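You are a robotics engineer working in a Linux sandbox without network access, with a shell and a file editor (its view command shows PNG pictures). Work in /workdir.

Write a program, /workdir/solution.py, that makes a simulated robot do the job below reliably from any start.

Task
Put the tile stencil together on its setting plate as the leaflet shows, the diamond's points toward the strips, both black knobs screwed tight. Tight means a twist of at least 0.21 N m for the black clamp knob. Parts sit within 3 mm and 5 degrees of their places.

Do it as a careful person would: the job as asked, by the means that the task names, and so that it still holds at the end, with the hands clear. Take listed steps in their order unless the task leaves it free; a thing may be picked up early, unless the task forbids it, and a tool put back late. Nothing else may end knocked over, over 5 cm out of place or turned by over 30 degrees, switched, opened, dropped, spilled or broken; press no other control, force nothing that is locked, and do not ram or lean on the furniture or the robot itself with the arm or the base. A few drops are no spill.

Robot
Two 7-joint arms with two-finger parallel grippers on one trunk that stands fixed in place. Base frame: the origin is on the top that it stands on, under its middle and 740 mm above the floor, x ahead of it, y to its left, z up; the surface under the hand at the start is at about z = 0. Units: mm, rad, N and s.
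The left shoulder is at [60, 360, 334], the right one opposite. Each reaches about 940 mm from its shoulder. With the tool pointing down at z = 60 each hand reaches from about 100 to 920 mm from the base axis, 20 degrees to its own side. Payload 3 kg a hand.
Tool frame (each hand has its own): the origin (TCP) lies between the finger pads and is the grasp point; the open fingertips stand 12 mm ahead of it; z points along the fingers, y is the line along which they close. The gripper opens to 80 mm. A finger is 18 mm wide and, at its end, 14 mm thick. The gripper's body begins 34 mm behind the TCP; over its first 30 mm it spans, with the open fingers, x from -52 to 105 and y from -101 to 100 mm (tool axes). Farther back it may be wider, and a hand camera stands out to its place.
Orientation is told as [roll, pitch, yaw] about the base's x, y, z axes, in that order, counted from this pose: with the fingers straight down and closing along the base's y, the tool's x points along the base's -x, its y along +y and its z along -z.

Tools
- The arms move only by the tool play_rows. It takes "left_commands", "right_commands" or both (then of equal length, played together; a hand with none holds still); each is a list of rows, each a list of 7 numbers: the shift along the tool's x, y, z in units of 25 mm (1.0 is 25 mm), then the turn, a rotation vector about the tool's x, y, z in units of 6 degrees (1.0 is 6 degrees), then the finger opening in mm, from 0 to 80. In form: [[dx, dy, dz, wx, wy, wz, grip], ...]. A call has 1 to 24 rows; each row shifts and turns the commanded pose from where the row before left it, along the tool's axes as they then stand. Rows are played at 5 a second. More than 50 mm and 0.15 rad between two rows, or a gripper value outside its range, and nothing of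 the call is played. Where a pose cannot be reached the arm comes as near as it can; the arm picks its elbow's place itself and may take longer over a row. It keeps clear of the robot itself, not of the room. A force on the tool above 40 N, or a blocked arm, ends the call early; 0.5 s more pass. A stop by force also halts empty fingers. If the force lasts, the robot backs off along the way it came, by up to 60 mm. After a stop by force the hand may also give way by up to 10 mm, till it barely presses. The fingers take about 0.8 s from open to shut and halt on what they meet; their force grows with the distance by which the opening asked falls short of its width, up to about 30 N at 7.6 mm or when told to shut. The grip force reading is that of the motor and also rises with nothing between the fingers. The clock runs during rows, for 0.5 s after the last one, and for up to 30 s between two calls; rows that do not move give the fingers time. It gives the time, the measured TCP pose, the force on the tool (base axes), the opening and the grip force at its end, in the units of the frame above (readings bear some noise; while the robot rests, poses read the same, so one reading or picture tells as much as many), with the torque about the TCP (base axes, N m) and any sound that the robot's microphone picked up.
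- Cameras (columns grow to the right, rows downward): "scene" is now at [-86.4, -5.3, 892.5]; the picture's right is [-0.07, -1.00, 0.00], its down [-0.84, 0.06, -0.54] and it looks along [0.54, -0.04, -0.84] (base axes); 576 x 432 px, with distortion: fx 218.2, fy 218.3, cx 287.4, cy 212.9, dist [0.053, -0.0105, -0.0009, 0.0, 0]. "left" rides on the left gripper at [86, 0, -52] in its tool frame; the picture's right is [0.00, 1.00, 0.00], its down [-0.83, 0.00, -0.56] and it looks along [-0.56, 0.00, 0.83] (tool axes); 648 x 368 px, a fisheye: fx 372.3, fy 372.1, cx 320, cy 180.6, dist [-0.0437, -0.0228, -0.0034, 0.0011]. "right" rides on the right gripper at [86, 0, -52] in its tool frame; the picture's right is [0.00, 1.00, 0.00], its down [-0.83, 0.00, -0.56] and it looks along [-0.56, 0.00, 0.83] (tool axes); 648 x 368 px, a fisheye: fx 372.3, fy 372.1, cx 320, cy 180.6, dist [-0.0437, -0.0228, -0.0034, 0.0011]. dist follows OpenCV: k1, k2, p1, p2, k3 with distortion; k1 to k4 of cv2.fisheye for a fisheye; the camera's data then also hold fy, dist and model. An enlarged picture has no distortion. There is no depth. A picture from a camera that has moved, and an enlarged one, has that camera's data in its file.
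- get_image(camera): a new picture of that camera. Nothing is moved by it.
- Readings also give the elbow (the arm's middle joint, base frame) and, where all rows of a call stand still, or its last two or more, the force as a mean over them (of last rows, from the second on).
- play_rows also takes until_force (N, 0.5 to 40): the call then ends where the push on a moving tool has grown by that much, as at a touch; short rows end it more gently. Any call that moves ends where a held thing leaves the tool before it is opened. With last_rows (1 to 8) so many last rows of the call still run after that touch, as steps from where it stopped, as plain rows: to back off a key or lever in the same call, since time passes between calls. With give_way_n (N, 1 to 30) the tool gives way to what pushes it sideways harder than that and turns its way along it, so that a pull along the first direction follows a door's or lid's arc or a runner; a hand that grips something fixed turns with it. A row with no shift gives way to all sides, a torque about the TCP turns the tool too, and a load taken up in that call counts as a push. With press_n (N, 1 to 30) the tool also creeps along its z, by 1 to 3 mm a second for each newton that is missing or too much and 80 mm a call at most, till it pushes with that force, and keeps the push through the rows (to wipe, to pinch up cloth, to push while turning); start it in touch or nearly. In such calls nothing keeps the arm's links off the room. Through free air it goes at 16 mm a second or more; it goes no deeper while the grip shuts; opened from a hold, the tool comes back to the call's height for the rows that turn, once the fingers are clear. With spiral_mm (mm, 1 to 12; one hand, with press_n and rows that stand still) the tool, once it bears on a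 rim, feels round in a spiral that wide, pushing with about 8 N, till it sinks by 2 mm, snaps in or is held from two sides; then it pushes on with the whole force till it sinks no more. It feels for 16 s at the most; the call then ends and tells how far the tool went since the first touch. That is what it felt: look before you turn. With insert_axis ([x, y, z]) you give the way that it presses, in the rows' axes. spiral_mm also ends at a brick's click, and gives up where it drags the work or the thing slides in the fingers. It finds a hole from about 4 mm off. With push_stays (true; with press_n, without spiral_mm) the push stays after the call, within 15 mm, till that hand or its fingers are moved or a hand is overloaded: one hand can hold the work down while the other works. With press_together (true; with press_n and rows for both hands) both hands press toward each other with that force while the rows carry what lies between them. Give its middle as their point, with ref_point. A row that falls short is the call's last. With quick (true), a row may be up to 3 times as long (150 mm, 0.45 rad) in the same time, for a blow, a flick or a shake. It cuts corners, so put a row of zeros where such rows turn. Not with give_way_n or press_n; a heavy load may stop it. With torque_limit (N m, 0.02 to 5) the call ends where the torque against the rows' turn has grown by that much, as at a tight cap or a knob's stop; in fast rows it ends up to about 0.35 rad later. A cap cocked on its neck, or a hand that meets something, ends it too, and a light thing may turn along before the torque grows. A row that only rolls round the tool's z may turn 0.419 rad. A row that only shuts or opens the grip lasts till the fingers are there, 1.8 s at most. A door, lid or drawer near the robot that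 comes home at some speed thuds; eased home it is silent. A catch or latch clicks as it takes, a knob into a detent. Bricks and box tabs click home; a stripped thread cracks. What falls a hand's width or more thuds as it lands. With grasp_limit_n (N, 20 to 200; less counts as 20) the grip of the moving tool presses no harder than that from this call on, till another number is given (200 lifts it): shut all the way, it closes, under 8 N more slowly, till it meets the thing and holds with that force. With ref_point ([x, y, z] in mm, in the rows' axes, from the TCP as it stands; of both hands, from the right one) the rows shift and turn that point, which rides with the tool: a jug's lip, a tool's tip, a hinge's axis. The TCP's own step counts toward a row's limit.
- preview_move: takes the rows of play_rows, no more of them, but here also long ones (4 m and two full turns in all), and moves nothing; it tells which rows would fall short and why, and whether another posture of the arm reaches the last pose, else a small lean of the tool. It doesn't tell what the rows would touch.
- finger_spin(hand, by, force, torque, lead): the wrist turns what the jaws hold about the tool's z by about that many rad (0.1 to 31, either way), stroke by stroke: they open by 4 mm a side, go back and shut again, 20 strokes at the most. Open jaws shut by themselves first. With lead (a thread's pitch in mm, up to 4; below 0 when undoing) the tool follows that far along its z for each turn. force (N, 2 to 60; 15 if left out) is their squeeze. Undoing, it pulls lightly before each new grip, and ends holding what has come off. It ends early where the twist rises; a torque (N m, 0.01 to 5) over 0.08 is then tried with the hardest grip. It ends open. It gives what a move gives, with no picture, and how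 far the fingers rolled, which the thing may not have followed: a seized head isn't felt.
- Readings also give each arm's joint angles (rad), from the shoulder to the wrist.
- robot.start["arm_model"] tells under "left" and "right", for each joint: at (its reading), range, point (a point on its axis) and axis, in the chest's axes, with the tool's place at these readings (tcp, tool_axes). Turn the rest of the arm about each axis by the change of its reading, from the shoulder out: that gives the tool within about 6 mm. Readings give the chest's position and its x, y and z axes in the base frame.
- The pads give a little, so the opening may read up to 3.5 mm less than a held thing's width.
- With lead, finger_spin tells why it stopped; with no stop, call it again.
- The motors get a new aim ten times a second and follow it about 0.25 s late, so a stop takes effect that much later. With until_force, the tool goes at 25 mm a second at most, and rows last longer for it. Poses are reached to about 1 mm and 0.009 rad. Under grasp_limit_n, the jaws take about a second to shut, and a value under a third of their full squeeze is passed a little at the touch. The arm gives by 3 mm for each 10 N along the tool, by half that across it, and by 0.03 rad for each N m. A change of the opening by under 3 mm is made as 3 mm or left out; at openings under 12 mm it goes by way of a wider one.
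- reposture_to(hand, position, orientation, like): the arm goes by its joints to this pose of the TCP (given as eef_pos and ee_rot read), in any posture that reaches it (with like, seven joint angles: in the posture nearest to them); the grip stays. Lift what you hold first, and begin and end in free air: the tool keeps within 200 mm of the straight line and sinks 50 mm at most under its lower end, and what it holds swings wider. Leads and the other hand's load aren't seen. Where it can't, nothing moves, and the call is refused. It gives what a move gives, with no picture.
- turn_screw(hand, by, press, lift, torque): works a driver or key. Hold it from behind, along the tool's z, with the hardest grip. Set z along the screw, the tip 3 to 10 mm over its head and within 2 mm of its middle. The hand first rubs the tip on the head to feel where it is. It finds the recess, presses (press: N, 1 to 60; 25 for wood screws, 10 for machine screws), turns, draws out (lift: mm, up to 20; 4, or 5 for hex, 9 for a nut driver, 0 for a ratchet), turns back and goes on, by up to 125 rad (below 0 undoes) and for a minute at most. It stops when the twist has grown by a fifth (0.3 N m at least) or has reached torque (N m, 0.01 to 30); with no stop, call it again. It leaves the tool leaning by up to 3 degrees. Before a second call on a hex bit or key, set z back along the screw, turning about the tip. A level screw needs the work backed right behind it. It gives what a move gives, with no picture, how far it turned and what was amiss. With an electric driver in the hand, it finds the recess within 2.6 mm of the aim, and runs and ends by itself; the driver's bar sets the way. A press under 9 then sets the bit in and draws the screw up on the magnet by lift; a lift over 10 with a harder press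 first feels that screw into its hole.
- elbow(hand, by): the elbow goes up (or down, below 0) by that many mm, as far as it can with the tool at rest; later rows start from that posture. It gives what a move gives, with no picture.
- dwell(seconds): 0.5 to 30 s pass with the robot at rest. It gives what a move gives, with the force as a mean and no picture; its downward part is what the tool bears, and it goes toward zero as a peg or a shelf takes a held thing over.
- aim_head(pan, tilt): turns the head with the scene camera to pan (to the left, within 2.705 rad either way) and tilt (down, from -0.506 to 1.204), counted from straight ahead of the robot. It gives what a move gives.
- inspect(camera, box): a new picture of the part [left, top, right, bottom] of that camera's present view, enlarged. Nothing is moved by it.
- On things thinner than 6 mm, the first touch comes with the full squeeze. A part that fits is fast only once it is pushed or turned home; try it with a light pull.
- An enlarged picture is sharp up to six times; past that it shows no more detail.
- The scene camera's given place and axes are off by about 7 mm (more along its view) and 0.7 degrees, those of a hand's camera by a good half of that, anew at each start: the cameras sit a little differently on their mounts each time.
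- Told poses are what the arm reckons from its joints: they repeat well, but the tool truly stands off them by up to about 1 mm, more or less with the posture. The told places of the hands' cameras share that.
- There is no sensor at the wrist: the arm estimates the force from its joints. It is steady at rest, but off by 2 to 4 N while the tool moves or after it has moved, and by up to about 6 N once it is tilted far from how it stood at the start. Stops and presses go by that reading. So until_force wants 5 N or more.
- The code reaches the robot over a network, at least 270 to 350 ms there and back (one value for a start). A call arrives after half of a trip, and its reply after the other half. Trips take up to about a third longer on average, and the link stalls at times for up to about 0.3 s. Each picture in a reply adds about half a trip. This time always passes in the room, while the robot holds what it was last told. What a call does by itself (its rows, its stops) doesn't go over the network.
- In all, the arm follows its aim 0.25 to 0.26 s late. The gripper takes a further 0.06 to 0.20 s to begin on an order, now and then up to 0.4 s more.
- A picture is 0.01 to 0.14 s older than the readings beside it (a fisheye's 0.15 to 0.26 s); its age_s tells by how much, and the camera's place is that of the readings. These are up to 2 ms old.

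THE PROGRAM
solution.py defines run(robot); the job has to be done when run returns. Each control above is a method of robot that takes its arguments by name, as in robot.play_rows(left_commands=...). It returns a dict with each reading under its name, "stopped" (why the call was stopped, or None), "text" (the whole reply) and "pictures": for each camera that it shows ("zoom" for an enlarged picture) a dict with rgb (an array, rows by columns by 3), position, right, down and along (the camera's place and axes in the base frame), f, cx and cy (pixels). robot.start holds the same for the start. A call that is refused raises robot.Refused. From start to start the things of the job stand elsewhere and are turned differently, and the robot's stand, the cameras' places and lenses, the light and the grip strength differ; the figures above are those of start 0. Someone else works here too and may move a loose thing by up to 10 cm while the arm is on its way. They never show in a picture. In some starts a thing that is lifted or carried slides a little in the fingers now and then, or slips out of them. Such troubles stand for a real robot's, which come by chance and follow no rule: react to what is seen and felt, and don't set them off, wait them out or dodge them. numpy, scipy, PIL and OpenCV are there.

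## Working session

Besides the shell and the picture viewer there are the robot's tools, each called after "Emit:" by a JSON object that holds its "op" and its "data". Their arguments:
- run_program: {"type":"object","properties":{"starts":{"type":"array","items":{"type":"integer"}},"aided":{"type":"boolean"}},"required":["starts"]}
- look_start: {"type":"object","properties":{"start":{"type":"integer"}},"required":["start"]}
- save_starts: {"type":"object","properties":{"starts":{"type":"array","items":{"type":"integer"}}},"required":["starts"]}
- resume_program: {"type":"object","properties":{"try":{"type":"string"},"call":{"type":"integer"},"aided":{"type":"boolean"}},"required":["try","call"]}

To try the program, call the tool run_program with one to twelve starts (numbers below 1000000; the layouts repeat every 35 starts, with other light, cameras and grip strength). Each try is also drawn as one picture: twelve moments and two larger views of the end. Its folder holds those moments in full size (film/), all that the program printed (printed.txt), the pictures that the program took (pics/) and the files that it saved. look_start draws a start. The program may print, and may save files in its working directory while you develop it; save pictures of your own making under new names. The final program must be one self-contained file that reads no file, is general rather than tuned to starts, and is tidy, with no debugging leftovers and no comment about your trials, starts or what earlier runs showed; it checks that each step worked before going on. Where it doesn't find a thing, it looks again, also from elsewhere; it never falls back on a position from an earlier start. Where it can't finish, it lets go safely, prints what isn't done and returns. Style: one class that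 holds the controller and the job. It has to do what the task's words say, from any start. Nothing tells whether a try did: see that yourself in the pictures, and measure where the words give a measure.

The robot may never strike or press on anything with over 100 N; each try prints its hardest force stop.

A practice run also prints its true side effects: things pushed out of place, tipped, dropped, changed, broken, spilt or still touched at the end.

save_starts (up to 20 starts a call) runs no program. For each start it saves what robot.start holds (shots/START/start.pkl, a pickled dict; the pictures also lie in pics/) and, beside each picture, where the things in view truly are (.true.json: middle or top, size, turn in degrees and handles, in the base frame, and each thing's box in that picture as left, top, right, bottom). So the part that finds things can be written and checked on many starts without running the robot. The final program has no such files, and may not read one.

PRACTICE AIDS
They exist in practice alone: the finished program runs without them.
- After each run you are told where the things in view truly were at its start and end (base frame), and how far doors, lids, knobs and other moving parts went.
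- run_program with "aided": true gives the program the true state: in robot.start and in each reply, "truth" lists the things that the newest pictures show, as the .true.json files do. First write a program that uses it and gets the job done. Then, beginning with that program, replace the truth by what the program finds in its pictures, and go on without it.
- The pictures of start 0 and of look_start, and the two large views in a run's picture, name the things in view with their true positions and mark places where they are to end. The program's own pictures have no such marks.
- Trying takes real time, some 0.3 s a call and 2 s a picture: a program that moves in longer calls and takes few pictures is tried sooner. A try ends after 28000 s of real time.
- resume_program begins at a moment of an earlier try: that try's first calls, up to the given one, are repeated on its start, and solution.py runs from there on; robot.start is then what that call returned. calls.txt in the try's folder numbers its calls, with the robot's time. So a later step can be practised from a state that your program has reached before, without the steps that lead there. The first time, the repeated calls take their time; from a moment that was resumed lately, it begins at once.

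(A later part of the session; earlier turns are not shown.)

```bash
cd /workdir; sed -n 421,830p core.py
```

```text
    pixels = project(view, points)
    column, row = pixels[in_picture(view, pixels)].astype(int).T
    return view.rgb[row, column]


def wood_tint(view, spots):
    """The commonest tint, other than green, at spots on the table: the board's wood as this camera shows it."""
    tints = tint_of(rgb_at(view, spots))
    tints = thinned(np.r_[[WOOD], tints[tints[:, 0] > 0]], 400)
    near = norm(tints[:, None] - tints, axis=2) < 0.08
    return np.median(tints[near[near.sum(1).argmax()]], 0)


def colours_of(view):
    """How much each pixel looks like each material, from 0 to 1, judged against the board's wood."""
    if view.colours is None:
        light, ground = view.rgb.mean(2), rgb_at(view, GROUND)
        wood = ground[norm(tint_of(ground) - view.wood, axis=1) < 0.1]
        usual = np.median(wood.mean(1) if len(wood) > max(20, 0.1 * len(ground)) else light)
        red, yellow = (tint_of(view.rgb) - view.wood + WOOD).transpose(2, 0, 1)
        grey = ramp(yellow - red, 0.2, 0.11) * ramp(red, 0.22, 0.14)
        view.colours = {
            'brass': ramp(yellow, 0.41, 0.55) * ramp(red - 0.3 * yellow, 0.33, 0.26),
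            'copper': ramp(yellow, 0.25, 0.36) * ramp(red - 0.3 * yellow, 0.25, 0.33),
            'board': ramp(np.hypot(red - 0.29, yellow - 0.29), 0.22, 0.13),
            'black': np.maximum(grey * ramp(light, 1.6 * usual, 1.2 * usual),
                                ramp(light, 0.55 * usual, 0.35 * usual) * ramp(yellow, 0.5, 0.35)),
            'white': ramp(yellow - red, 0.2, 0.11) * ramp(red, 0.26, 0.19) * ramp(light, usual, 1.4 * usual)}
    return view.colours


def stances(kind, propped):
    """The ways in which a thing may lie, as rotations; a strip may be propped up at one end."""
    def ways(tilt, spins, span, step, pitch=0.0):
        return [turn(Z * np.radians(yaw)) @ turn(Y * pitch) @ turn(X * np.radians(tilt)) @ turn(Z * np.radians(spin))
                for yaw in np.arange(-span / 2, span / 2, step) for spin in spins]

    if kind == 'ring':
        return [np.eye(3)] + ways(22, [0], 360, 45) + ways(90, [0], 180, 15)
    if kind == 'diamond':
        return ways(0, [0], 90, 10) + ways(25, range(0, 90, 15), 360, 45) + ways(90, [0], 180, 10)
    if kind == 'knob':
        return [np.eye(3), turn(X * np.pi)] + [r for tilt in (25, 58, 90, 150) for r in ways(tilt, [0], 360, 30)]
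    if kind in ('board', 'leaflet'):
        return ways(0, [0], 40, 2)
    if kind == 'plate':
        return ways(0, [0], 90, 3)
    if propped and 'strip' in kind:
        return stances(kind, False) + [r for tilt in (0, 90, -90) for r in ways(tilt, [0], 360, 6, 0.2)]
    return ways(0, [0], 180, 3) + ([] if kind == 'frame' else ways(90, [0], 360, 3))


def silhouette(triangles, eye, level, corner, pixel, shape):
    """The shadow that triangles throw from the eye onto a level grid."""
    facing = np.cross(triangles[:, 1] - triangles[:, 0], triangles[:, 2] - triangles[:, 0])
    rays = triangles[((eye - triangles[:, 0]) * facing).sum(1) > 0] - eye
    spots = eye[:2] + rays[..., :2] * (level - eye[2]) / np.minimum(rays[..., 2:], -1)
    image = np.zeros(shape, np.uint8)
    for triangle in np.clip((spots - corner) / pixel * 16, -1e6, 1e6).astype(np.int32):
        cv2.fillConvexPoly(image, triangle, 1, shift=4)
    return image


def colour_match(view, model, place, others):
    """How well the visible surface of a model has its colours, and how much of it is visible."""
    points = apply(place, model.skin)
    facing = (unit(view.eye - points) * (model.skin_normal @ place[:3, :3].T)).sum(1)
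    chosen = thinned(np.flatnonzero(facing > 0), 400)
    whole = facing[chosen].sum()
    chosen = chosen[in_picture(view, project(view, points[chosen]))]
    own = apply(place, model.triangles)
    chosen = chosen[~hidden(view.eye, points[chosen], np.concatenate([own, *others, *view.blockers]))]
    total = 0.0
    for colour in set(model.skin_colour[chosen]):
        part = chosen[model.skin_colour[chosen] == colour]
        total += sample(colours_of(view)[colour], project(view, points[part])[None])[0] @ facing[part]
    return total / (facing[chosen].sum() + 1e-6), facing[chosen].sum() / whole


def measure(model, place, view, others, reach, sigma, enough=0.25):
    """A coarse and a fine fit, scored by edges and colour, and by whether enough of the model is in sight."""
    result = fit(model, place, [view], others, reach, sigma)
    result = fit(model, result.pose, [view], others, reach / 2, sigma, place)
    result.colour, result.share = colour_match(view, model, result.pose, others)
    result.score = result.met * min(1.0, 1.25 * result.colour) * min(1.0, result.share / enough)
    return result


def new_thing(kind, place):
    return Record(kind=kind, model=MODELS[kind], pose=place, seat=None, tight=False)


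def centre_of(thing):
    return apply(thing.pose, thing.model.centre)


def obstacles(things):
    """The triangles of those things that can hide a part."""
    return [apply(thing.pose, thing.model.triangles) for thing in things if thing.kind != 'board']


def load_gap(model, place, things):
    """How far a part at this pose stays from things other than the board."""
    centre = apply(place, model.centre)
    clouds = [apply(t.pose, t.model.cloud) for t in things
              if t.kind != 'board' and norm(centre_of(t) - centre) < t.model.radius + model.radius + 50]
    if not clouds:
        return 50.0
    tree = cKDTree(np.concatenate(clouds), balanced_tree=False)
    return min(50.0, tree.query(apply(place, thinned(model.cloud, 200)), distance_upper_bound=50)[0].min())


def propose(kind, view, known, middle, span, floors):
    """Rough poses of a kind of thing that cover patches of its colour, the best first."""
    model = MODELS[kind]
    paint = np.max([image for name, image in colours_of(view).items() if np.mean(model.skin_colour == name) > 0.15], 0)
    pixel, level = np.clip(model.radius / 45, 0.8, 4.0), floors[0] + model.centre[2]
    half = int((1.2 * model.radius + 20) / pixel)
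    reach = np.broadcast_to(span, 2) + half * pixel
    corner = middle[:2] - reach
    grid = np.meshgrid(*(np.arange(low, low + 2 * size, pixel) for low, size in zip(corner, reach)))
    pixels = project(view, np.dstack([*grid, np.full_like(grid[0], level)]))
    field = (1.5 * sample(paint, pixels) - 0.5) * in_picture(view, pixels)
    cover = obstacles(t for t in known if t.kind != 'plate') + view.blockers
    if cover:
        taken = silhouette(np.concatenate(cover), view.eye, level, corner, pixel, field.shape)
        field *= 1 - cv2.dilate(taken, np.ones((3, 3)))
    patches = cv2.morphologyEx((field > 0.25).astype(np.uint8), cv2.MORPH_CLOSE, np.ones((7, 7)))
    field = np.pad(field.astype(np.float32), half)
    proposals = []
    for left, top, width, height, area in cv2.connectedComponentsWithStats(patches)[2][1:]:
        if np.hypot(width, height) * pixel < 0.8 * model.radius or area < 60:
            continue
        spot = corner + pixel * np.array([left + width / 2, top + height / 2])
        window, local = field[top:top + height + 2 * half, left:left + width + 2 * half], []
        for rotation, floor in itertools.product(stances(kind, len(floors) > 1), floors):
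            centre = rotation @ model.centre
            z = floor + centre[2] - (model.corners @ rotation[2]).min()
            ratio = (view.eye[2] - z) / (view.eye[2] - level)
            place = pose(view.eye + ratio * (np.r_[spot, level] - view.eye) - centre, rotation)
            inside = silhouette(apply(place, model.triangles), view.eye, level, spot - half * pixel, pixel,
                                (2 * half + 1,) * 2)
            band = cv2.dilate(inside, np.ones((7, 7))) - inside
            template = inside / np.float32(inside.sum() + 1) - 0.6 * band / np.float32(band.sum() + 1)
            _, best, _, at = cv2.minMaxLoc(cv2.matchTemplate(window, template.astype(np.float32), cv2.TM_CCORR))
            place[:2, 3] += ratio * (corner + pixel * (np.array([left, top]) + at) - spot)
            if best > 0.2 and (np.abs(apply(place, model.centre) - middle)[:2] < span).all():
                local.append((best, place))
        local.sort(key=lambda p: -p[0])
        proposals += [(best - 0.03 * rank, place) for rank, (best, place) in enumerate(local)]   # no patch takes all
    proposals = sorted(proposals, key=lambda p: -p[0])[:50]
    return [place for _, place in sorted(proposals, key=lambda p: -p[0] - colour_match(view, model, p[1], [])[0])]


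def leeway(kind, place):
    """How far a thing may stand off a rough pose. An upright strip is taken to be plumb."""
    if kind in ('board', 'leaflet', 'plate'):
        return 20, 20, 8, 0.01, 0.01, 0.5
    if 'strip' in kind and abs(place[2, 2]) > 0.955 and abs(place[2, 0]) < 0.1:
        return covariance(place, (20, 20, 5, 0.003, 0.02, 0.5))
    return 20, 20, 8, 0.3, 0.3, 0.5


def matches(kind, view, known, middle, span, floors=(6.0,), guesses=()):
    """The matches of a kind of thing within span of a place that no known thing accounts for, the best first."""
    model, others = MODELS[kind], obstacles(known)
    results = [Record(pose=None, score=0.0, share=0.0)]
    for rank, place in enumerate([*guesses, *propose(kind, view, known, np.array(middle, float), span, floors)[:30]]):
        if rank >= len(guesses) + 10 and max(result.score for result in results) > 0.55:
            break
        result = measure(model, place, view, others, np.clip(model.radius / 18, 3, 8), leeway(kind, place))
        tilt = tilt_of(result.pose)
        result.score *= 1 + 0.08 * (tilt < 0.07) + 0.1 * (tilt < 0.7) + 0.05 * (rank < len(guesses))
        centre = apply(result.pose, model.centre)
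        if all(t.kind != kind or norm(centre_of(t) - centre) > 15 for t in known):
            results.append(result)
    return sorted(results, key=lambda result: -result.score)


def find(*arguments, **options):
    return matches(*arguments, **options)[0]


def measure_twice(model, places, views, others):
    """The pose that fits two views best, starting from rough ones that are tipped in several ways."""
    best = Record(pose=None, score=0.0)
    tips = [np.zeros(3), *(side * tip for side in (1, -1) for tip in (0.25 * Y, 0.35 * X, 0.8 * X, 1.3 * X))]
    for place, tip in itertools.product(places, tips):
        place = nudged(place, np.r_[0, 0, 0, turn(Z * yaw_of(place)) @ tip], apply(place, model.centre))
        for reach in (10, 4):
            place = fit(model, place, views, others, reach, (15, 15, 15, 0.3, 0.3, 0.3)).pose
        score = np.mean([measure(model, place, view, others, 2, (1, 1, 1, 0.01, 0.01, 0.01)).score for view in views])
        if score > best.score:
            best = Record(pose=place, score=score)
    return best


# ---------------------------------------------------------------- the robot

HANDS = ('left', 'right')
CAMERA = pose((86.4, 0, -52), Rotation.from_matrix([[0, -0.827, -0.562], [1, 0, 0], [0, -0.562, 0.827]]).as_matrix())
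PARKED = np.array([-2.35, -0.22, 0, 0.85, 0, 2.0, 0])
FOLDED = np.array([-0.9, -0.7, 0, 1.6, 0, 1.7, 0.1])   # on the way there, close over the arm's own base
READY = np.array([0.2, -0.45, 0, 2.4, 0, 1.19, 0.2])
HAND_BODY = [((-21, 21), (-101, 101), (-110, -34)), ((-52, -21), (-17, 17), (-82, -44)),
             ((70, 92), (-15, 15), (-82, -47)), ((30, 106), (-15, 15), (-95, -60)),
             ((-46, 46), (-46, 46), (-230, -100))]
CUBE = np.array(list(itertools.product((0, 1), repeat=3)))


def finger_boxes(opening):
    boxes = []
    for side in (-1, 1):
        for half, inner, outer, zs in ((9, 0, 14, (-6, 12)), (10, 4, 21, (-15, -6)), (10.5, 10, 26, (-34, -15))):
            boxes.append(((-half, half), sorted(side * (opening / 2 + np.array([inner, outer]))), zs))
    return boxes


def hand_boxes(opening):
    return np.array(HAND_BODY + finger_boxes(opening), float)


def box_corners(boxes):
    return (boxes[:, None, :, 0] + CUBE * (boxes[:, None, :, 1] - boxes[:, None, :, 0])).reshape(-1, 3)


def finger_triangles(tool, opening):
    faces = np.array([face for box in finger_boxes(opening) for face in block(*box)])
    return apply(tool, np.r_[faces[:, :3], faces[:, [0, 2, 3]]])


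def box_distance(points, boxes):
    """From the nearest of the points to the nearest of the boxes; below zero inside."""
    middle, half = (np.float32(side).T[..., None] for side in (boxes.mean(2), np.ptp(boxes, axis=2) / 2))
    beyond = np.abs(np.ascontiguousarray(points.T, np.float32)[:, None] - middle) - half
    deepest = beyond.max(0).min()
    return deepest if deepest < 0 else np.sqrt((np.maximum(beyond, 0) ** 2).sum(0).min())


def tool_at(place, yaw=0.0, lean=0.0):
    """A tool pose that points down; a lean above zero lifts the camera's side."""
    return pose(place, turn(Z * yaw) @ turn(Y * lean) @ TOOL_DOWN)


def aimed(arm, spot, yaw, lean, distance):
    """The tool pose whose camera looks at a spot. Its yaw counts from the arm's heading."""
    heading = np.angle(complex(*(spot[:2] - arm.points[0, :2])))
    tool = tool_at((0, 0, 0), heading + yaw * arm.axes[0, 2], lean)
    tool[:3, 3] = spot - apply(tool @ CAMERA, Z * distance)
    return tool


def most_varied(tools, count):
    """A few of the poses that differ as much as possible, in their given order."""
    chosen = []
    for _ in tools[:count]:
        gaps = [min((np.dot(apart(tool, tools[i]), (0.005, 1)) for i in chosen), default=0) for tool in tools]
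        chosen.append(np.argmax(gaps))
    return [tools[i] for i in sorted(chosen)]


def backed(tool, distance):
    return tool @ pose(-Z * distance)


def stops_along(start, path, stride, swing=0.14):
    """The poses of a path from its start on, with more of them put in to keep the steps short."""
    stops = [start]
    for goal in path:
        distance, angle = apart(start, goal)
        count = int(max(1, np.ceil(distance / stride), np.ceil(angle / swing)))
        stops += [blend(start, goal, (i + 1) / count) for i in range(count)]
        start = goal
    return stops


def rows_through(stops, grip):
    steps = [inv(a) @ b for a, b in zip(stops, stops[1:])]
    return [[*(step[:3, 3] / 25).tolist(), *(turn_of(step) / np.radians(6)).tolist(), float(grip)] for step in steps]


def forward(arm, joints):
    """The tool's pose, the joints' axes and a point on each axis."""
    chain, axes, points = np.eye(4), [], []
    for axis, point, angle in zip(arm.axes, arm.points, joints - arm.zero):
        axes.append(chain[:3, :3] @ axis)
        points.append(chain[:3, :3] @ point + chain[:3, 3])
        rotation = turn(axis * angle)
        chain = chain @ pose(point - rotation @ point, rotation)
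    return chain @ arm.tool, np.array(axes), np.array(points)


def solve(arm, goal, joints):
    """Joint angles near the given ones that reach a pose with the elbow up, or None."""
    low, high = arm.limits.T + np.array([[1], [-1]]) * (0.1, 0.1, 0.1, 0.025, 0.1, 0.06, 0.12)
    for attempt in range(25):
        tool, axes, points = forward(arm, joints)
        miss = np.r_[(goal[:3, 3] - tool[:3, 3]) / 300, cv2.Rodrigues(goal[:3, :3] @ tool[:3, :3].T)[0].ravel()]
        if attempt > 1 and np.abs(miss).max() < 2e-3:
            return joints
        jacobian = np.r_[np.cross(axes, tool[:3, 3] - points).T / 300, axes.T]
        drift = -joints * (0, 0, 0.4, 0, 0, 0, 0) * (attempt < 5)
        step = drift + jacobian.T @ np.linalg.solve(jacobian @ jacobian.T + 5e-4 * np.eye(6), miss - jacobian @ drift)
        joints = np.clip(joints + step * min(1, 0.5 / (np.abs(step).max() + 1e-9)), low, high)
    return None


def posture(arm, goal):
    """Joint angles that reach a pose, found without regard to where the arm is now, or None."""
    heading = np.angle(complex(*(goal[:2, 3] - 200 * goal[:2, 2] - arm.points[0, :2])))
    seed = np.array([heading * arm.axes[0, 2], 0.2, 0, 2.1, 0, 0.85, 0])
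    tool, axes, _ = forward(arm, seed)
    change = tool[:3, :3].T @ goal[:3, :3]
    roll = np.arctan2(change[1, 0] - change[0, 1], change[0, 0] + change[1, 1]) * np.sign(axes[6] @ tool[:3, 2])
    middle = arm.limits[6].mean()
    seed[6] = (roll - middle + np.pi) % (2 * np.pi) - np.pi + middle
    return solve(arm, goal, np.clip(seed, *arm.limits.T))


# ---------------------------------------------------------------- how the parts are held and where they go

def seats(xy, z, yaws):
    return [[flat(x, y, z, yaw) for yaw in np.radians(yaws)] for x, y in xy]


TABLE = (380, 50, 0), (310, 570)   # the middle and the half-size of the part of the table that is searched
WRIST_ROOM = 670.0                 # the wrist goes no farther ahead or aside than this, for the walls
STRADDLE = 18.0                    # the fingers open this much wider than a part
RUN_UP = 45.0                      # the hand comes this far along its own axis to a grasp
FINGERTIP = 12.0
EMPTY = 1.2                        # shut fingers that read less than this hold nothing
STEEP = 2.2                        # the least angle between the tool's z and the vertical at a grasp
TWIST = 0.35                       # N m on a knob, well over the 0.21 that counts as tight
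ROUND = range(0, 360, 15)
FRAME_HOLDS = [((0, y, 16), (0, 0, 0), 0) for y in (-73, 73)]
STRIP_HOLDS = [((0, 0, 14), (-4, 0, 7.5), 0)] + [((x, 0, 18.5), (0, 0, 7.5), 1.5) for x in (50, -50)]
RING_HOLDS = [((0, 0, 17.5), (0, 0, 7.5), 0), ((0, 0, 11), (0, 0, 3), 2)]
DIAMOND_HOLDS = RING_HOLDS + [((0, 0, 13), (0, 0, 16), 3), ((0, 0, 16), (-12, 0, 12), 4), ((0, 0, 16), (12, 0, 12), 4)]
KNOB_HOLDS = [((0, 0, 13.5), (0, 0, 6), 0), ((0, 0, 15), (0, 0, 8.5), 1), ((0, 0, 10.5), (0, 0, 7), 1.5),
              ((0, 0, 12), (5, 0, 8), 2), ((0, 0, 12), (-5, 0, 8), 2)]
CELL_RESTS = {0: 0, 15: 1, 30: 2.5, 90: 8}

# The leaflet's steps, in order.
# width: across the pads. yaws: the turns of the hand, in degrees, in which the part can be held.
# holds: a point of the part, the point between the pads that goes there, and a cost.
# rests: the tilts, in degrees, at which it may be put down, and their costs.
# seats: for each part of the kind, its equivalent poses on the plate or in the frame.
# entry: its height over the seat at the first touch. release: the greatest height at which it may be let go.
# slack: how far short of the height of release it may stop when it has found its seat.
PARTS = {
    'frame': Record(width=4, yaws=(0, 180), holds=FRAME_HOLDS, rests={0: 0},
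                    seats=seats([(0, 0)], PLATE_TOP, range(0, 360, 90)), entry=8, release=0, slack=4.5),
    'brass strip': Record(width=3, yaws=(0, 180), holds=STRIP_HOLDS, rests={0: 0},
                          seats=seats([(0, STRIP_AT), (0, -STRIP_AT)], 0, (0, 180)),
                          entry=HEIGHT, release=7, slack=5),
    'copper strip': Record(width=3, yaws=(0, 180), holds=STRIP_HOLDS, rests={0: 0},
                           seats=seats([(STRIP_AT, 0), (-STRIP_AT, 0)], 0, (90, 270)),
                           entry=HEIGHT, release=4, slack=4),
    'ring': Record(width=44, yaws=ROUND, holds=RING_HOLDS, rests=CELL_RESTS,
                   seats=seats(itertools.product((CELL_AT, -CELL_AT), repeat=2), 0, ROUND),
                   entry=HEIGHT, release=17, slack=3),
    'diamond': Record(width=31, yaws=range(0, 360, 90), holds=DIAMOND_HOLDS, rests=CELL_RESTS,
                      seats=seats([(0, 0)], 0, range(45, 360, 90)), entry=HEIGHT, release=17, slack=3),
    'handle': Record(width=28, yaws=range(0, 360, 30), holds=[((0, 0, 35), (0, 0, 3), 0)], rests={0: 0, 15: 1, 90: 8},
                     seats=seats([(0, 0)], HEIGHT, (0, 180)), entry=STUD_TOP - HEIGHT, release=0, slack=6),
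    'knob': Record(width=27.5, yaws=ROUND, holds=KNOB_HOLDS, rests={0: 0, 15: 1, 90: 8, 105: 9, 180: 16},
                   seats=seats([(STUD_AT, 0), (-STUD_AT, 0)], HEIGHT + BAR, ROUND),
                   entry=STUD_TOP - HEIGHT - BAR, release=0, slack=10)}


def proper_grasps(thing):
    """The ways to hold a part by the faces meant for it: the tool's pose in the part's axes, and a cost."""
    part = PARTS[thing.kind]
    leans = np.arange(-172.5, 181, 7.5) if len(part.rests) > 1 else np.arange(-45, 46, 7.5)
    for (spot, pad, cost), yaw, lean in itertools.product(part.holds, np.radians(part.yaws), leans):
        cost += min(abs(lean), 45) / 30 + 2 * (lean % 15 > 0) + (abs(np.cos(yaw)) if thing.kind == 'handle' else 0)
        yield tool_at(spot, yaw, np.radians(lean)) @ pose(-np.array(pad)), cost


def makeshift_grasps(thing):
    """Other ways to pick a part up: a strip by pinching it anywhere, a small part however it lies."""
    if 'strip' in thing.kind:
        foot = centre_of(thing) - Z * (np.abs(thing.pose[2, 1:3]) @ (1.5, HEIGHT / 2))
        leans, rises = np.arange(-0.75, 0.8, 0.125), (9, 4, 1.2) if abs(thing.pose[2, 2]) > 0.88 else (-2, 1.2, 4)
        for x, rise, yaw, lean in itertools.product(np.linspace(-66, 66, 13), rises, (0, np.pi), leans):
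            corner = tool_at(foot + x * thing.pose[:3, 0] + Z * rise, yaw_of(thing.pose) + yaw, lean)
            cost = abs(lean) * (8 + abs(x) / 4) + abs(abs(x) - 50) / 8 + 2 * (x * np.cos(yaw) > 0)
            cost += 2 * abs(rise - rises[0])
            if foot[2] + rise < centre_of(thing)[2] + 0.5:
                yield inv(thing.pose) @ corner @ pose((9 * np.sign(lean), 0, -FINGERTIP)), cost
    elif thing.model.radius < 30:
        leans = np.radians((0, 15, 25, 32, 38, 45, 51))
        for rise, aside, yaw, lean in itertools.product((2, 5, 8), (0, -6, 6), np.radians(ROUND), {*leans, *-leans}):
            tool = tool_at(centre_of(thing) + Z * rise, yaw, lean) @ pose((aside, 0, -8))
            yield inv(thing.pose) @ tool, rise / 3 + abs(aside) / 2


def width_in(kind, grasp):
    """The width of a part between the pads."""
    if kind in ('frame', 'handle'):
        return PARTS[kind].width
    return np.ptp(MODELS[kind].corners @ grasp[:3, 1])


def by_edges(kind, grasp):
    return 'strip' in kind and abs(grasp[1, 1]) < 0.99


def can_seat(kind, grasp):
    """A knob has to lie on the tool's axis to be turned. The end of a strip has to be in the camera's sight."""
```

```bash
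cd /workdir; sed -n 831,1200p core.py
```

```text
    if kind == 'knob':
        return grasp[2, 2] < -0.998 and norm(grasp[:2, 3]) < 1.8
    if 'strip' in kind:
        return abs(grasp[0, 3]) < 18 and grasp[2, 2] < 0 and not by_edges(kind, grasp)
    return abs(grasp[2, 1]) < 0.15 and width_in(kind, grasp) < PARTS[kind].width + 4


def lookouts(arm, thing, tool=None):
    """Poses from which a hand sees a part, first those near the tool's pose. A strip has to be seen from its side."""
    centre, upright_strip = centre_of(thing), 'strip' in thing.kind and abs(thing.pose[2, 2]) > 0.88
    poses = []
    if tool is not None and upright_strip:
        poses = [tool @ pose(apply(inv(tool), centre) - (-35, side, 125)) for side in (70, -70)]
    elif tool is not None:
        poses = [backed(tool, 75)]
    for lean, yaw in itertools.product((0, -0.3, 0.5), (0, 0.8, -0.8, 1.6, -1.6, -2.4, 3.1)):
        poses.append(aimed(arm, centre, yaw, lean, 170 + thing.model.radius / 2))
    for lookout in poses:
        sight = unit(apply(inv(thing.pose) @ lookout, CAMERA[:3, 3]) - thing.model.centre)
        if not upright_strip or abs(sight[1]) > 0.3:
            yield lookout


def canonical(kind, place):
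    """Of the poses that look alike, the one that is nearest to upright and has a level y axis."""
    if kind in ('ring', 'diamond') and place[2, 2] < 0:
        place = place @ OVERTURNED
    if kind in ('ring', 'knob'):
        place = place @ flat(0, 0, 0, np.arctan2(place[2, 1], place[2, 0]))
    if 'strip' in kind and tilt_of(place) < 0.3:
        place = place @ pose(rotation=turn(-X * np.arcsin(place[2, 1])))
    return place


def corner_misses(model, place, home):
    """How far the corners of a part stand from where they are at home, in the axes of home."""
    return apply(inv(home) @ place, model.corners) - model.corners


class StencilJob:
    """Controls the arms and cameras, and does the job.

    A step that goes wrong raises a RuntimeError; the hands are then freed, and it is tried again after a fresh look.
    """

    def __init__(self, robot):
        self.robot = robot
        self.state = robot.start
        self.arms = {}
        for hand in HANDS:
            model, chest = robot.start['arm_model'][hand], np.array(robot.start['chest position'])
            self.arms[hand] = Record(
                axes=unit(np.array(model['axis'])), points=model['point'] + chest, zero=np.array(model['at']),
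                limits=np.array(model['range']), tool=pose(model['tcp'] + chest, np.array(model['tool_axes']).T),
                at=self.told_pose(hand), grip=80.0, parked=False,    # as last commanded
                mount=np.eye(4),                                     # corrects the told pose of the hand's camera
                tints=[],                                            # of the board, in that camera's pictures
                load=None, hold=None, first_hold=None)               # the held part and its pose in the tool's axes
        self.things = []             # all that is known to be on the table
        self.tried = []              # the grasps so far, so that the next try differs
        self.fallen = None           # a part that has just left the fingers
        self.scene_fix = np.eye(4)   # corrects the told pose of the scene camera

    # ------------------------------------------------------------ the world as it is known

    def thing(self, kind):
        return next((t for t in self.things if t.kind == kind), None)

    def base_for(self, kind):
        return self.thing('plate' if kind == 'frame' else 'frame')

    def loose(self, kind):
        return [t for t in self.resting() if t.kind == kind and t.seat is None]

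    def on_plate(self, thing):
        return np.abs(apply(inv(self.thing('plate').pose), centre_of(thing))[:2]).max() < 105

    def open_seats(self, kind):
        return [seat for seat in PARTS[kind].seats if not any(t.seat is seat for t in self.things)]

    def homes(self, kind):
        """The poses of a kind of part in its open seats."""
        base = self.base_for(kind)
        return [base.pose @ seat[0] for seat in self.open_seats(kind) if base]

    def is_missing(self, kind):
        return len(self.loose(kind)) < len(self.open_seats(kind))

    def forget(self, thing):
        self.things = [t for t in self.things if t is not thing]

    def resting(self, *apart_from):
        """The things that are in no hand."""
        excluded = [*apart_from, *(arm.load for arm in self.arms.values())]
        return [t for t in self.things if not any(t is other for other in excluded)]

    def over_ground(self, points):
        """The heights of points over the board, or over the table beside it."""
        board = self.thing('board')
        if board is None:
            return points[..., 2]
        inside = (np.abs(apply(inv(board.pose), points)[..., :2]) < board.model.corners.max(0)[:2]).all(-1)
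        return points[..., 2] - BOARD_TOP * inside

    def gaps(self, tool, opening, things, run_up=0.0):
        """How far the hand stays from the ground and from things, when it comes along its own axis."""
        boxes = hand_boxes(opening)
        boxes[:, 2, 0] -= run_up
        corners = apply(tool, box_corners(boxes))
        low, high = corners.min(0) - 16, corners.max(0) + 16
        clouds = [np.full((1, 3), 1e4)]
        for thing in things:
            centre = centre_of(thing)
            if norm(centre - np.clip(centre, low, high)) < thing.model.radius:
                cloud = thing.model.edge if thing.kind == 'board' else thing.model.cloud
                cloud = cloud[cloud @ thing.pose[2, :3] > low[2] - thing.pose[2, 3]]
                clouds.append(apply(inv(tool) @ thing.pose, cloud))
        return min(16.0, self.over_ground(corners).min()), min(16.0, box_distance(np.concatenate(clouds), boxes))

    def trunk_gap(self, tool):
        """How much room the hand has toward the arms' bases, the head's pole and the walls."""
        heights = np.arange(0, 400, 10.0)
        posts = [(*arm.points[0, :2], 105) for arm in self.arms.values()] + [(0, 0, 50)]
        gaps = [box_distance(apply(inv(tool), np.outer(heights, Z) + (x, y, 0)), np.array(HAND_BODY)) - radius
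                for x, y, radius in posts]
        return min(WRIST_ROOM - np.abs(backed(tool, 300)[:2, 3]).max(), *gaps)

    # ------------------------------------------------------------ moving

    def told_pose(self, hand):
        rotation = Rotation.from_euler('xyz', self.state[hand + '_ee_rot']).as_matrix()
        return pose(self.state[hand + '_eef_pos'], rotation @ TOOL_DOWN)

    def joints(self, hand):
        return np.array(self.state[hand + '_joint angles'])

    def play(self, hand, path, stride=40.0, rest=0, **options):
        """Moves the tool through the poses of a path; tells whether it got to the end."""
        arm = self.arms[hand]
        stops = stops_along(arm.at, path, stride)
        stops += stops[-1:] * rest
        for first in range(0, len(stops) - 1, 24):
            batch = stops[first:first + 25]
            self.state = self.robot.play_rows(**{hand + '_commands': rows_through(batch, arm.grip)}, **options)
            distance, angle = apart(self.told_pose(hand), batch[-1])
            if self.state['stopped'] or distance > 6 or angle > 0.06:
                arm.at = self.told_pose(hand)
                return False
            arm.at = batch[-1]
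        return True

    def move(self, hand, path, **options):
        if not self.play(hand, path, **options):
            raise RuntimeError(f"the {hand} arm did not get through: {self.state['stopped']}")

    def feel(self, hand, goal, force=8.0):
        """Moves slowly and stops at a touch; returns how far short of the goal the tool is then."""
        self.play(hand, [goal], stride=2.5, until_force=force)
        return apart(self.told_pose(hand), goal)[0]

    def set_grip(self, hand, opening):
        self.arms[hand].grip = opening
        self.play(hand, [], rest=3)
        return self.state[hand + '_opening']

    def in_reach(self, hand, path):
        stops = [self.arms[hand].at, *thinned(np.array(path[:-3] or path[:1]), 20), *path[-3:]]
        reply = self.robot.preview_move(**{hand + '_commands': rows_through(stops, self.arms[hand].grip)})
        return not any('short' in key for key in reply)

    def reposture(self, hand, joints):
        """Takes the arm to a posture by way of the folded one, in which it keeps off the walls."""
        for step in (FOLDED, joints) if np.abs(joints - self.joints(hand)).max() > 0.5 else ():
            goal = forward(self.arms[hand], step)[0]
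            angles = Rotation.from_matrix(goal[:3, :3] @ TOOL_DOWN).as_euler('xyz')
            self.state = self.robot.reposture_to(hand=hand, position=goal[:3, 3].tolist(),
                                                 orientation=angles.tolist(), like=step.tolist())
            self.arms[hand].at, self.arms[hand].parked = self.told_pose(hand), True
            if self.state['stopped']:
                raise RuntimeError(f"the {hand} arm did not get through: {self.state['stopped']}")

    def route(self, hand, goal):
        """A path to the goal that takes the hand and its load over everything, or None."""
        arm, things = self.arms[hand], self.resting()

        def is_free(tool):
            if min(self.gaps(tool, arm.grip, things)) < 14:
                return False
            return not arm.load or load_gap(arm.load.model, tool @ arm.hold, things) > 12

        def lifted(tool, rise):
            """Near its base the arm can only lift the tool by taking it outward too."""
            outward = unit((tool[:3, 3] - arm.points[0]) * (1, 1, 0))
            tools = [pose(rise * (Z + share * outward)) @ tool for share in (0, 0.5, 1)]
            return next((tool for tool in tools if posture(arm, tool) is not None), tools[0])

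        for height in (0, 70, 90, 110, 140, 180, 240, 320):
            ends = [lifted(tool, max(0, height - tool[2, 3])) for tool in (arm.at, goal)]
            if not all(map(is_free, ends)):
                continue
            first, last = solve(arm, ends[0], self.joints(hand)), posture(arm, ends[1])
            if first is None or last is None:
                continue
            arc = [forward(arm, joints)[0] for joints in np.linspace(first, last, 25)]
            count = int(np.ceil(sum(np.max(np.divide(apart(a, b), (36, 0.125))) for a, b in zip(arc, arc[1:]))))
            arc = [forward(arm, joints)[0] for joints in np.linspace(first, last, count + 1)[1:-1]]
            chord = np.linspace(ends[0][:3, 3], ends[1][:3, 3], count + 1)[1:-1]
            for pull in (0, 0.5, 1):
                path = [pose((spot - tool[:3, 3]) * (pull, pull, 1)) @ tool for tool, spot in zip(arc, chord)]
                if all(is_free(tool) and self.trunk_gap(tool) > 0 for tool in path):
                    if not pull or all(posture(arm, tool) is not None for tool in path):
                        return ends[:int(height > arm.at[2, 3])] + path + ends[1:1 + int(height > goal[2, 3])] + [goal]
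        return None

    def travel(self, hand, goal, onward=()):
        """Takes the tool to a goal from which it can go onward; tells whether there was a way."""
        if self.trunk_gap(goal) < 0 or posture(self.arms[hand], goal) is None:
            return False
        self.wake(hand)
        path = self.route(hand, goal)
        if path is None or not self.in_reach(hand, path + list(onward)):
            return False
        self.move(hand, path, rest=2)
        if abs(np.prod(np.sin(self.joints(hand)[1:3]))) > 0.3:
            self.state = self.robot.elbow(hand=hand, by=200)
        return True

    def park(self, hand):
        """Swings an arm out of the way and out of the scene camera's sight."""
        arm = self.arms[hand]
        if not arm.parked:
            path = self.route(hand, forward(arm, READY)[0])
            if path is None or not self.in_reach(hand, path):
                path = [raised(arm.at, max(0, 330 - arm.at[2, 3]))]
            self.move(hand, path)
        self.reposture(hand, PARKED)

    def wake(self, hand):
        """Makes this the arm that works, with the other one parked."""
        for other in HANDS:
            if other != hand and not self.arms[other].load:
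                self.park(other)
        if self.arms[hand].parked:
            self.reposture(hand, READY)
            self.arms[hand].parked = False

    # ------------------------------------------------------------ looking

    def look(self, hand):
        """A view from a hand's camera. Its told place is steadier than the tool's own reading."""
        arm = self.arms[hand]
        picture = self.robot.get_image(camera=hand)['pictures'][hand]
        told = camera_of(picture)
        tool = told @ inv(CAMERA)
        view = make_view(picture, told @ arm.mount, [finger_triangles(tool, self.state[hand + '_opening'])])
        arm.tints.append(wood_tint(view, GROUND[norm(GROUND - centre_of(self.thing('plate')), axis=1) > 150]))
        view.hand, view.tool, view.wood = hand, tool, np.median(arm.tints, 0)
        arm.at = blend(arm.at, tool, 0.7)
        return view

    def settled(self, kind, place, eye, limit):
        """Slides a pose along the line of sight, by limit at most, until it rests on the ground."""
        ray = eye - apply(place, MODELS[kind].centre)
        shifts = np.outer(np.arange(-limit, limit, 0.25), ray / ray[2])
        heights = self.over_ground(apply(place, thinned(MODELS[kind].edge, 300)) + shifts[:, None])
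        first = np.argmax(np.quantile(heights, 0.02, axis=1) > -0.1)
        return canonical(kind, pose(shifts[first] * (first > 0)) @ place)

    def scene_views(self):
        """The scene camera's whole picture, and a finer one of the table in front of the robot."""
        for hand in HANDS:
            self.park(hand)
        self.state = self.robot.aim_head(pan=0.03, tilt=1.08)
        picture = self.robot.get_image(camera='scene')['pictures']['scene']
        whole = make_view(picture, self.scene_fix @ camera_of(picture))
        tiles = []
        for y in (430, 60, -310):
            spots = project(whole, np.array([(x, y + dy, 0) for x in (70, 690) for dy in (-170, 170)]))
            box = np.clip([spots.min(0), spots.max(0)], 0, whole.size).round().astype(int).ravel().tolist()
            tiles.append(self.robot.inspect(camera='scene', box=box)['pictures']['zoom'])
        views = whole, make_view(stitched(tiles), whole.camera)
        for view in views:
            view.wood = wood_tint(view, GROUND)
        return views

    def find_bench(self):
        """Finds the board, the plate and the leaflet, sets the cameras right by them, and finds the parts."""
        self.scene_fix = np.eye(4)
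        whole, fine = self.scene_views()
        board = find('board', fine, [], *TABLE, floors=(0.0,))
        plate = find('plate', fine, [], *TABLE, floors=(BOARD_TOP,))
        if min(board.score, plate.score) < 0.4:
            raise RuntimeError('the board and the setting plate were not found')
        seen = fit(MODELS['board'], board.pose, [fine], [], 3, (10, 10, 15, 0.03, 0.03, 0.05)).pose
        levelled = flat(*seen[:2, 3], 0, yaw_of(seen)) @ inv(seen)
        self.things = [new_thing('board', levelled @ seen)]
        self.things.append(new_thing('plate', self.settled('plate', levelled @ plate.pose, fine.eye, 30)))
        leaflet = find('leaflet', whole, [], (620, 50, 0), (200, 500), floors=(0.0,))
        if leaflet.score > 0.4:
            self.things.append(new_thing('leaflet', levelled @ leaflet.pose))
        rough = self.thing('plate').pose
        for hand in HANDS:
            self.calibrate(hand)
        exact = self.thing('plate').pose
        if not alike(rough, exact, 30, 0.08):
            raise RuntimeError('the setting plate has been moved')
        shift = flat(*exact[:2, 3], 0, yaw_of(exact)) @ inv(flat(*rough[:2, 3], 0, yaw_of(rough)))
        for thing in self.resting(self.thing('plate')):
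            thing.pose = shift @ thing.pose
        self.scene_fix = shift @ levelled
        fine.camera = self.scene_fix @ fine.camera
        fine.eye = fine.camera[:3, 3]
        self.take_stock(fine)
        self.things += [new_thing('holder', t.pose) for t in self.things if 'strip' in t.kind and tilt_of(t.pose) < 0.5]

    def calibrate(self, hand):
        """Finds how a hand's camera sits on its mount, from several views of the plate."""
        arm, plate = self.arms[hand], self.thing('plate')
        tools = [aimed(arm, centre_of(plate), yaw, lean, distance) for yaw in np.arange(1.8, -2.5, -0.6)
                 for lean, distance in ((-0.5, 260), (-0.3, 290), (0, 220), (0.15, 190), (0.35, 240))]
        tools = [tool for tool in tools if self.tool_cost(hand, tool, arm.grip, self.things) < 2.5]
        sights = []
        for tool in most_varied(tools, 7) + tools:
            if len(sights) < 7 and self.travel(hand, tool):
                view = self.look(hand)
                found = find('plate', view, [], centre_of(plate), 130, floors=(BOARD_TOP,))
                if found.score > 0.4:
                    seen = fit(plate.model, found.pose, [view], [], 1.5, (8, 8, 8, 0.03, 0.03, 0.03)).pose
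                    quarters = np.round((yaw_of(plate.pose) - yaw_of(seen)) / (np.pi / 2))
                    sights.append((view.tool @ CAMERA, inv(view.camera) @ seen @ flat(0, 0, 0, quarters * np.pi / 2)))
        if len(sights) < 4:
            raise RuntimeError(f'the {hand} camera did not see the setting plate')

        def misses(unknowns):
            mount, place = pose(unknowns[:3], turn(unknowns[3:6])), flat(*unknowns[6:8], BOARD_TOP, unknowns[8])
            return np.concatenate([offset(place, camera @ mount @ seen, Z * 6) * (1, 1, 1, 80, 80, 120)
                                   for camera, seen in sights] + [unknowns[:3] / 20])

        start = np.r_[np.zeros(6), plate.pose[:2, 3], yaw_of(plate.pose)]
        best = least_squares(misses, start, loss='soft_l1', f_scale=0.5, x_scale='jac').x
        if np.abs(misses(best)).max() > 6:
            raise RuntimeError(f'the views of the {hand} camera do not agree')
        arm.mount = pose(best[:3], turn(best[3:6]))
        plate.pose = flat(*best[6:8], BOARD_TOP, best[8])

    def shift_assembly(self, base, place):
        """Gives the plate or the frame a new pose, and moves the parts that it holds along with it."""
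        change = place @ inv(base.pose)
        for thing in self.things:
            if thing is base or thing.seat:
                thing.pose = change @ thing.pose

    def refind_plate(self, view):
        """Looks whether the plate has been moved."""
        plate, fits = self.thing('plate'), []
        roughs = [propose(kind, view, [], centre_of(plate), 200, (BOARD_TOP,))[:10] for kind in ('plate', 'frame')]
        for rough in itertools.chain([plate.pose], *roughs):
            rough = rough @ flat(0, 0, 0, np.round(yaw_of(inv(rough) @ plate.pose) / (np.pi / 2)) * np.pi / 2)
            cover = [apply(rough @ inv(plate.pose), part) for part in obstacles(t for t in self.things if t.seat)]
            fits.append(measure(plate.model, rough, view, cover, 8, leeway('plate', rough)))
        found = max(fits, key=lambda found: found.score)
        place = flat(*self.settled('plate', found.pose, view.eye, 30)[:2, 3], BOARD_TOP, yaw_of(found.pose))
        if found.score > 0.4 and not alike(plate.pose, place, 5, 0.04):
            self.shift_assembly(plate, place)

    def take_stock(self, view):
        """Finds all loose parts afresh in a view of the whole table."""
        self.things, self.fallen = [t for t in self.things if t.seat or t.kind not in PARTS], None
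        for kind in sorted(PARTS, key=lambda kind: -MODELS[kind].radius):
            for _ in self.open_seats(kind):
```

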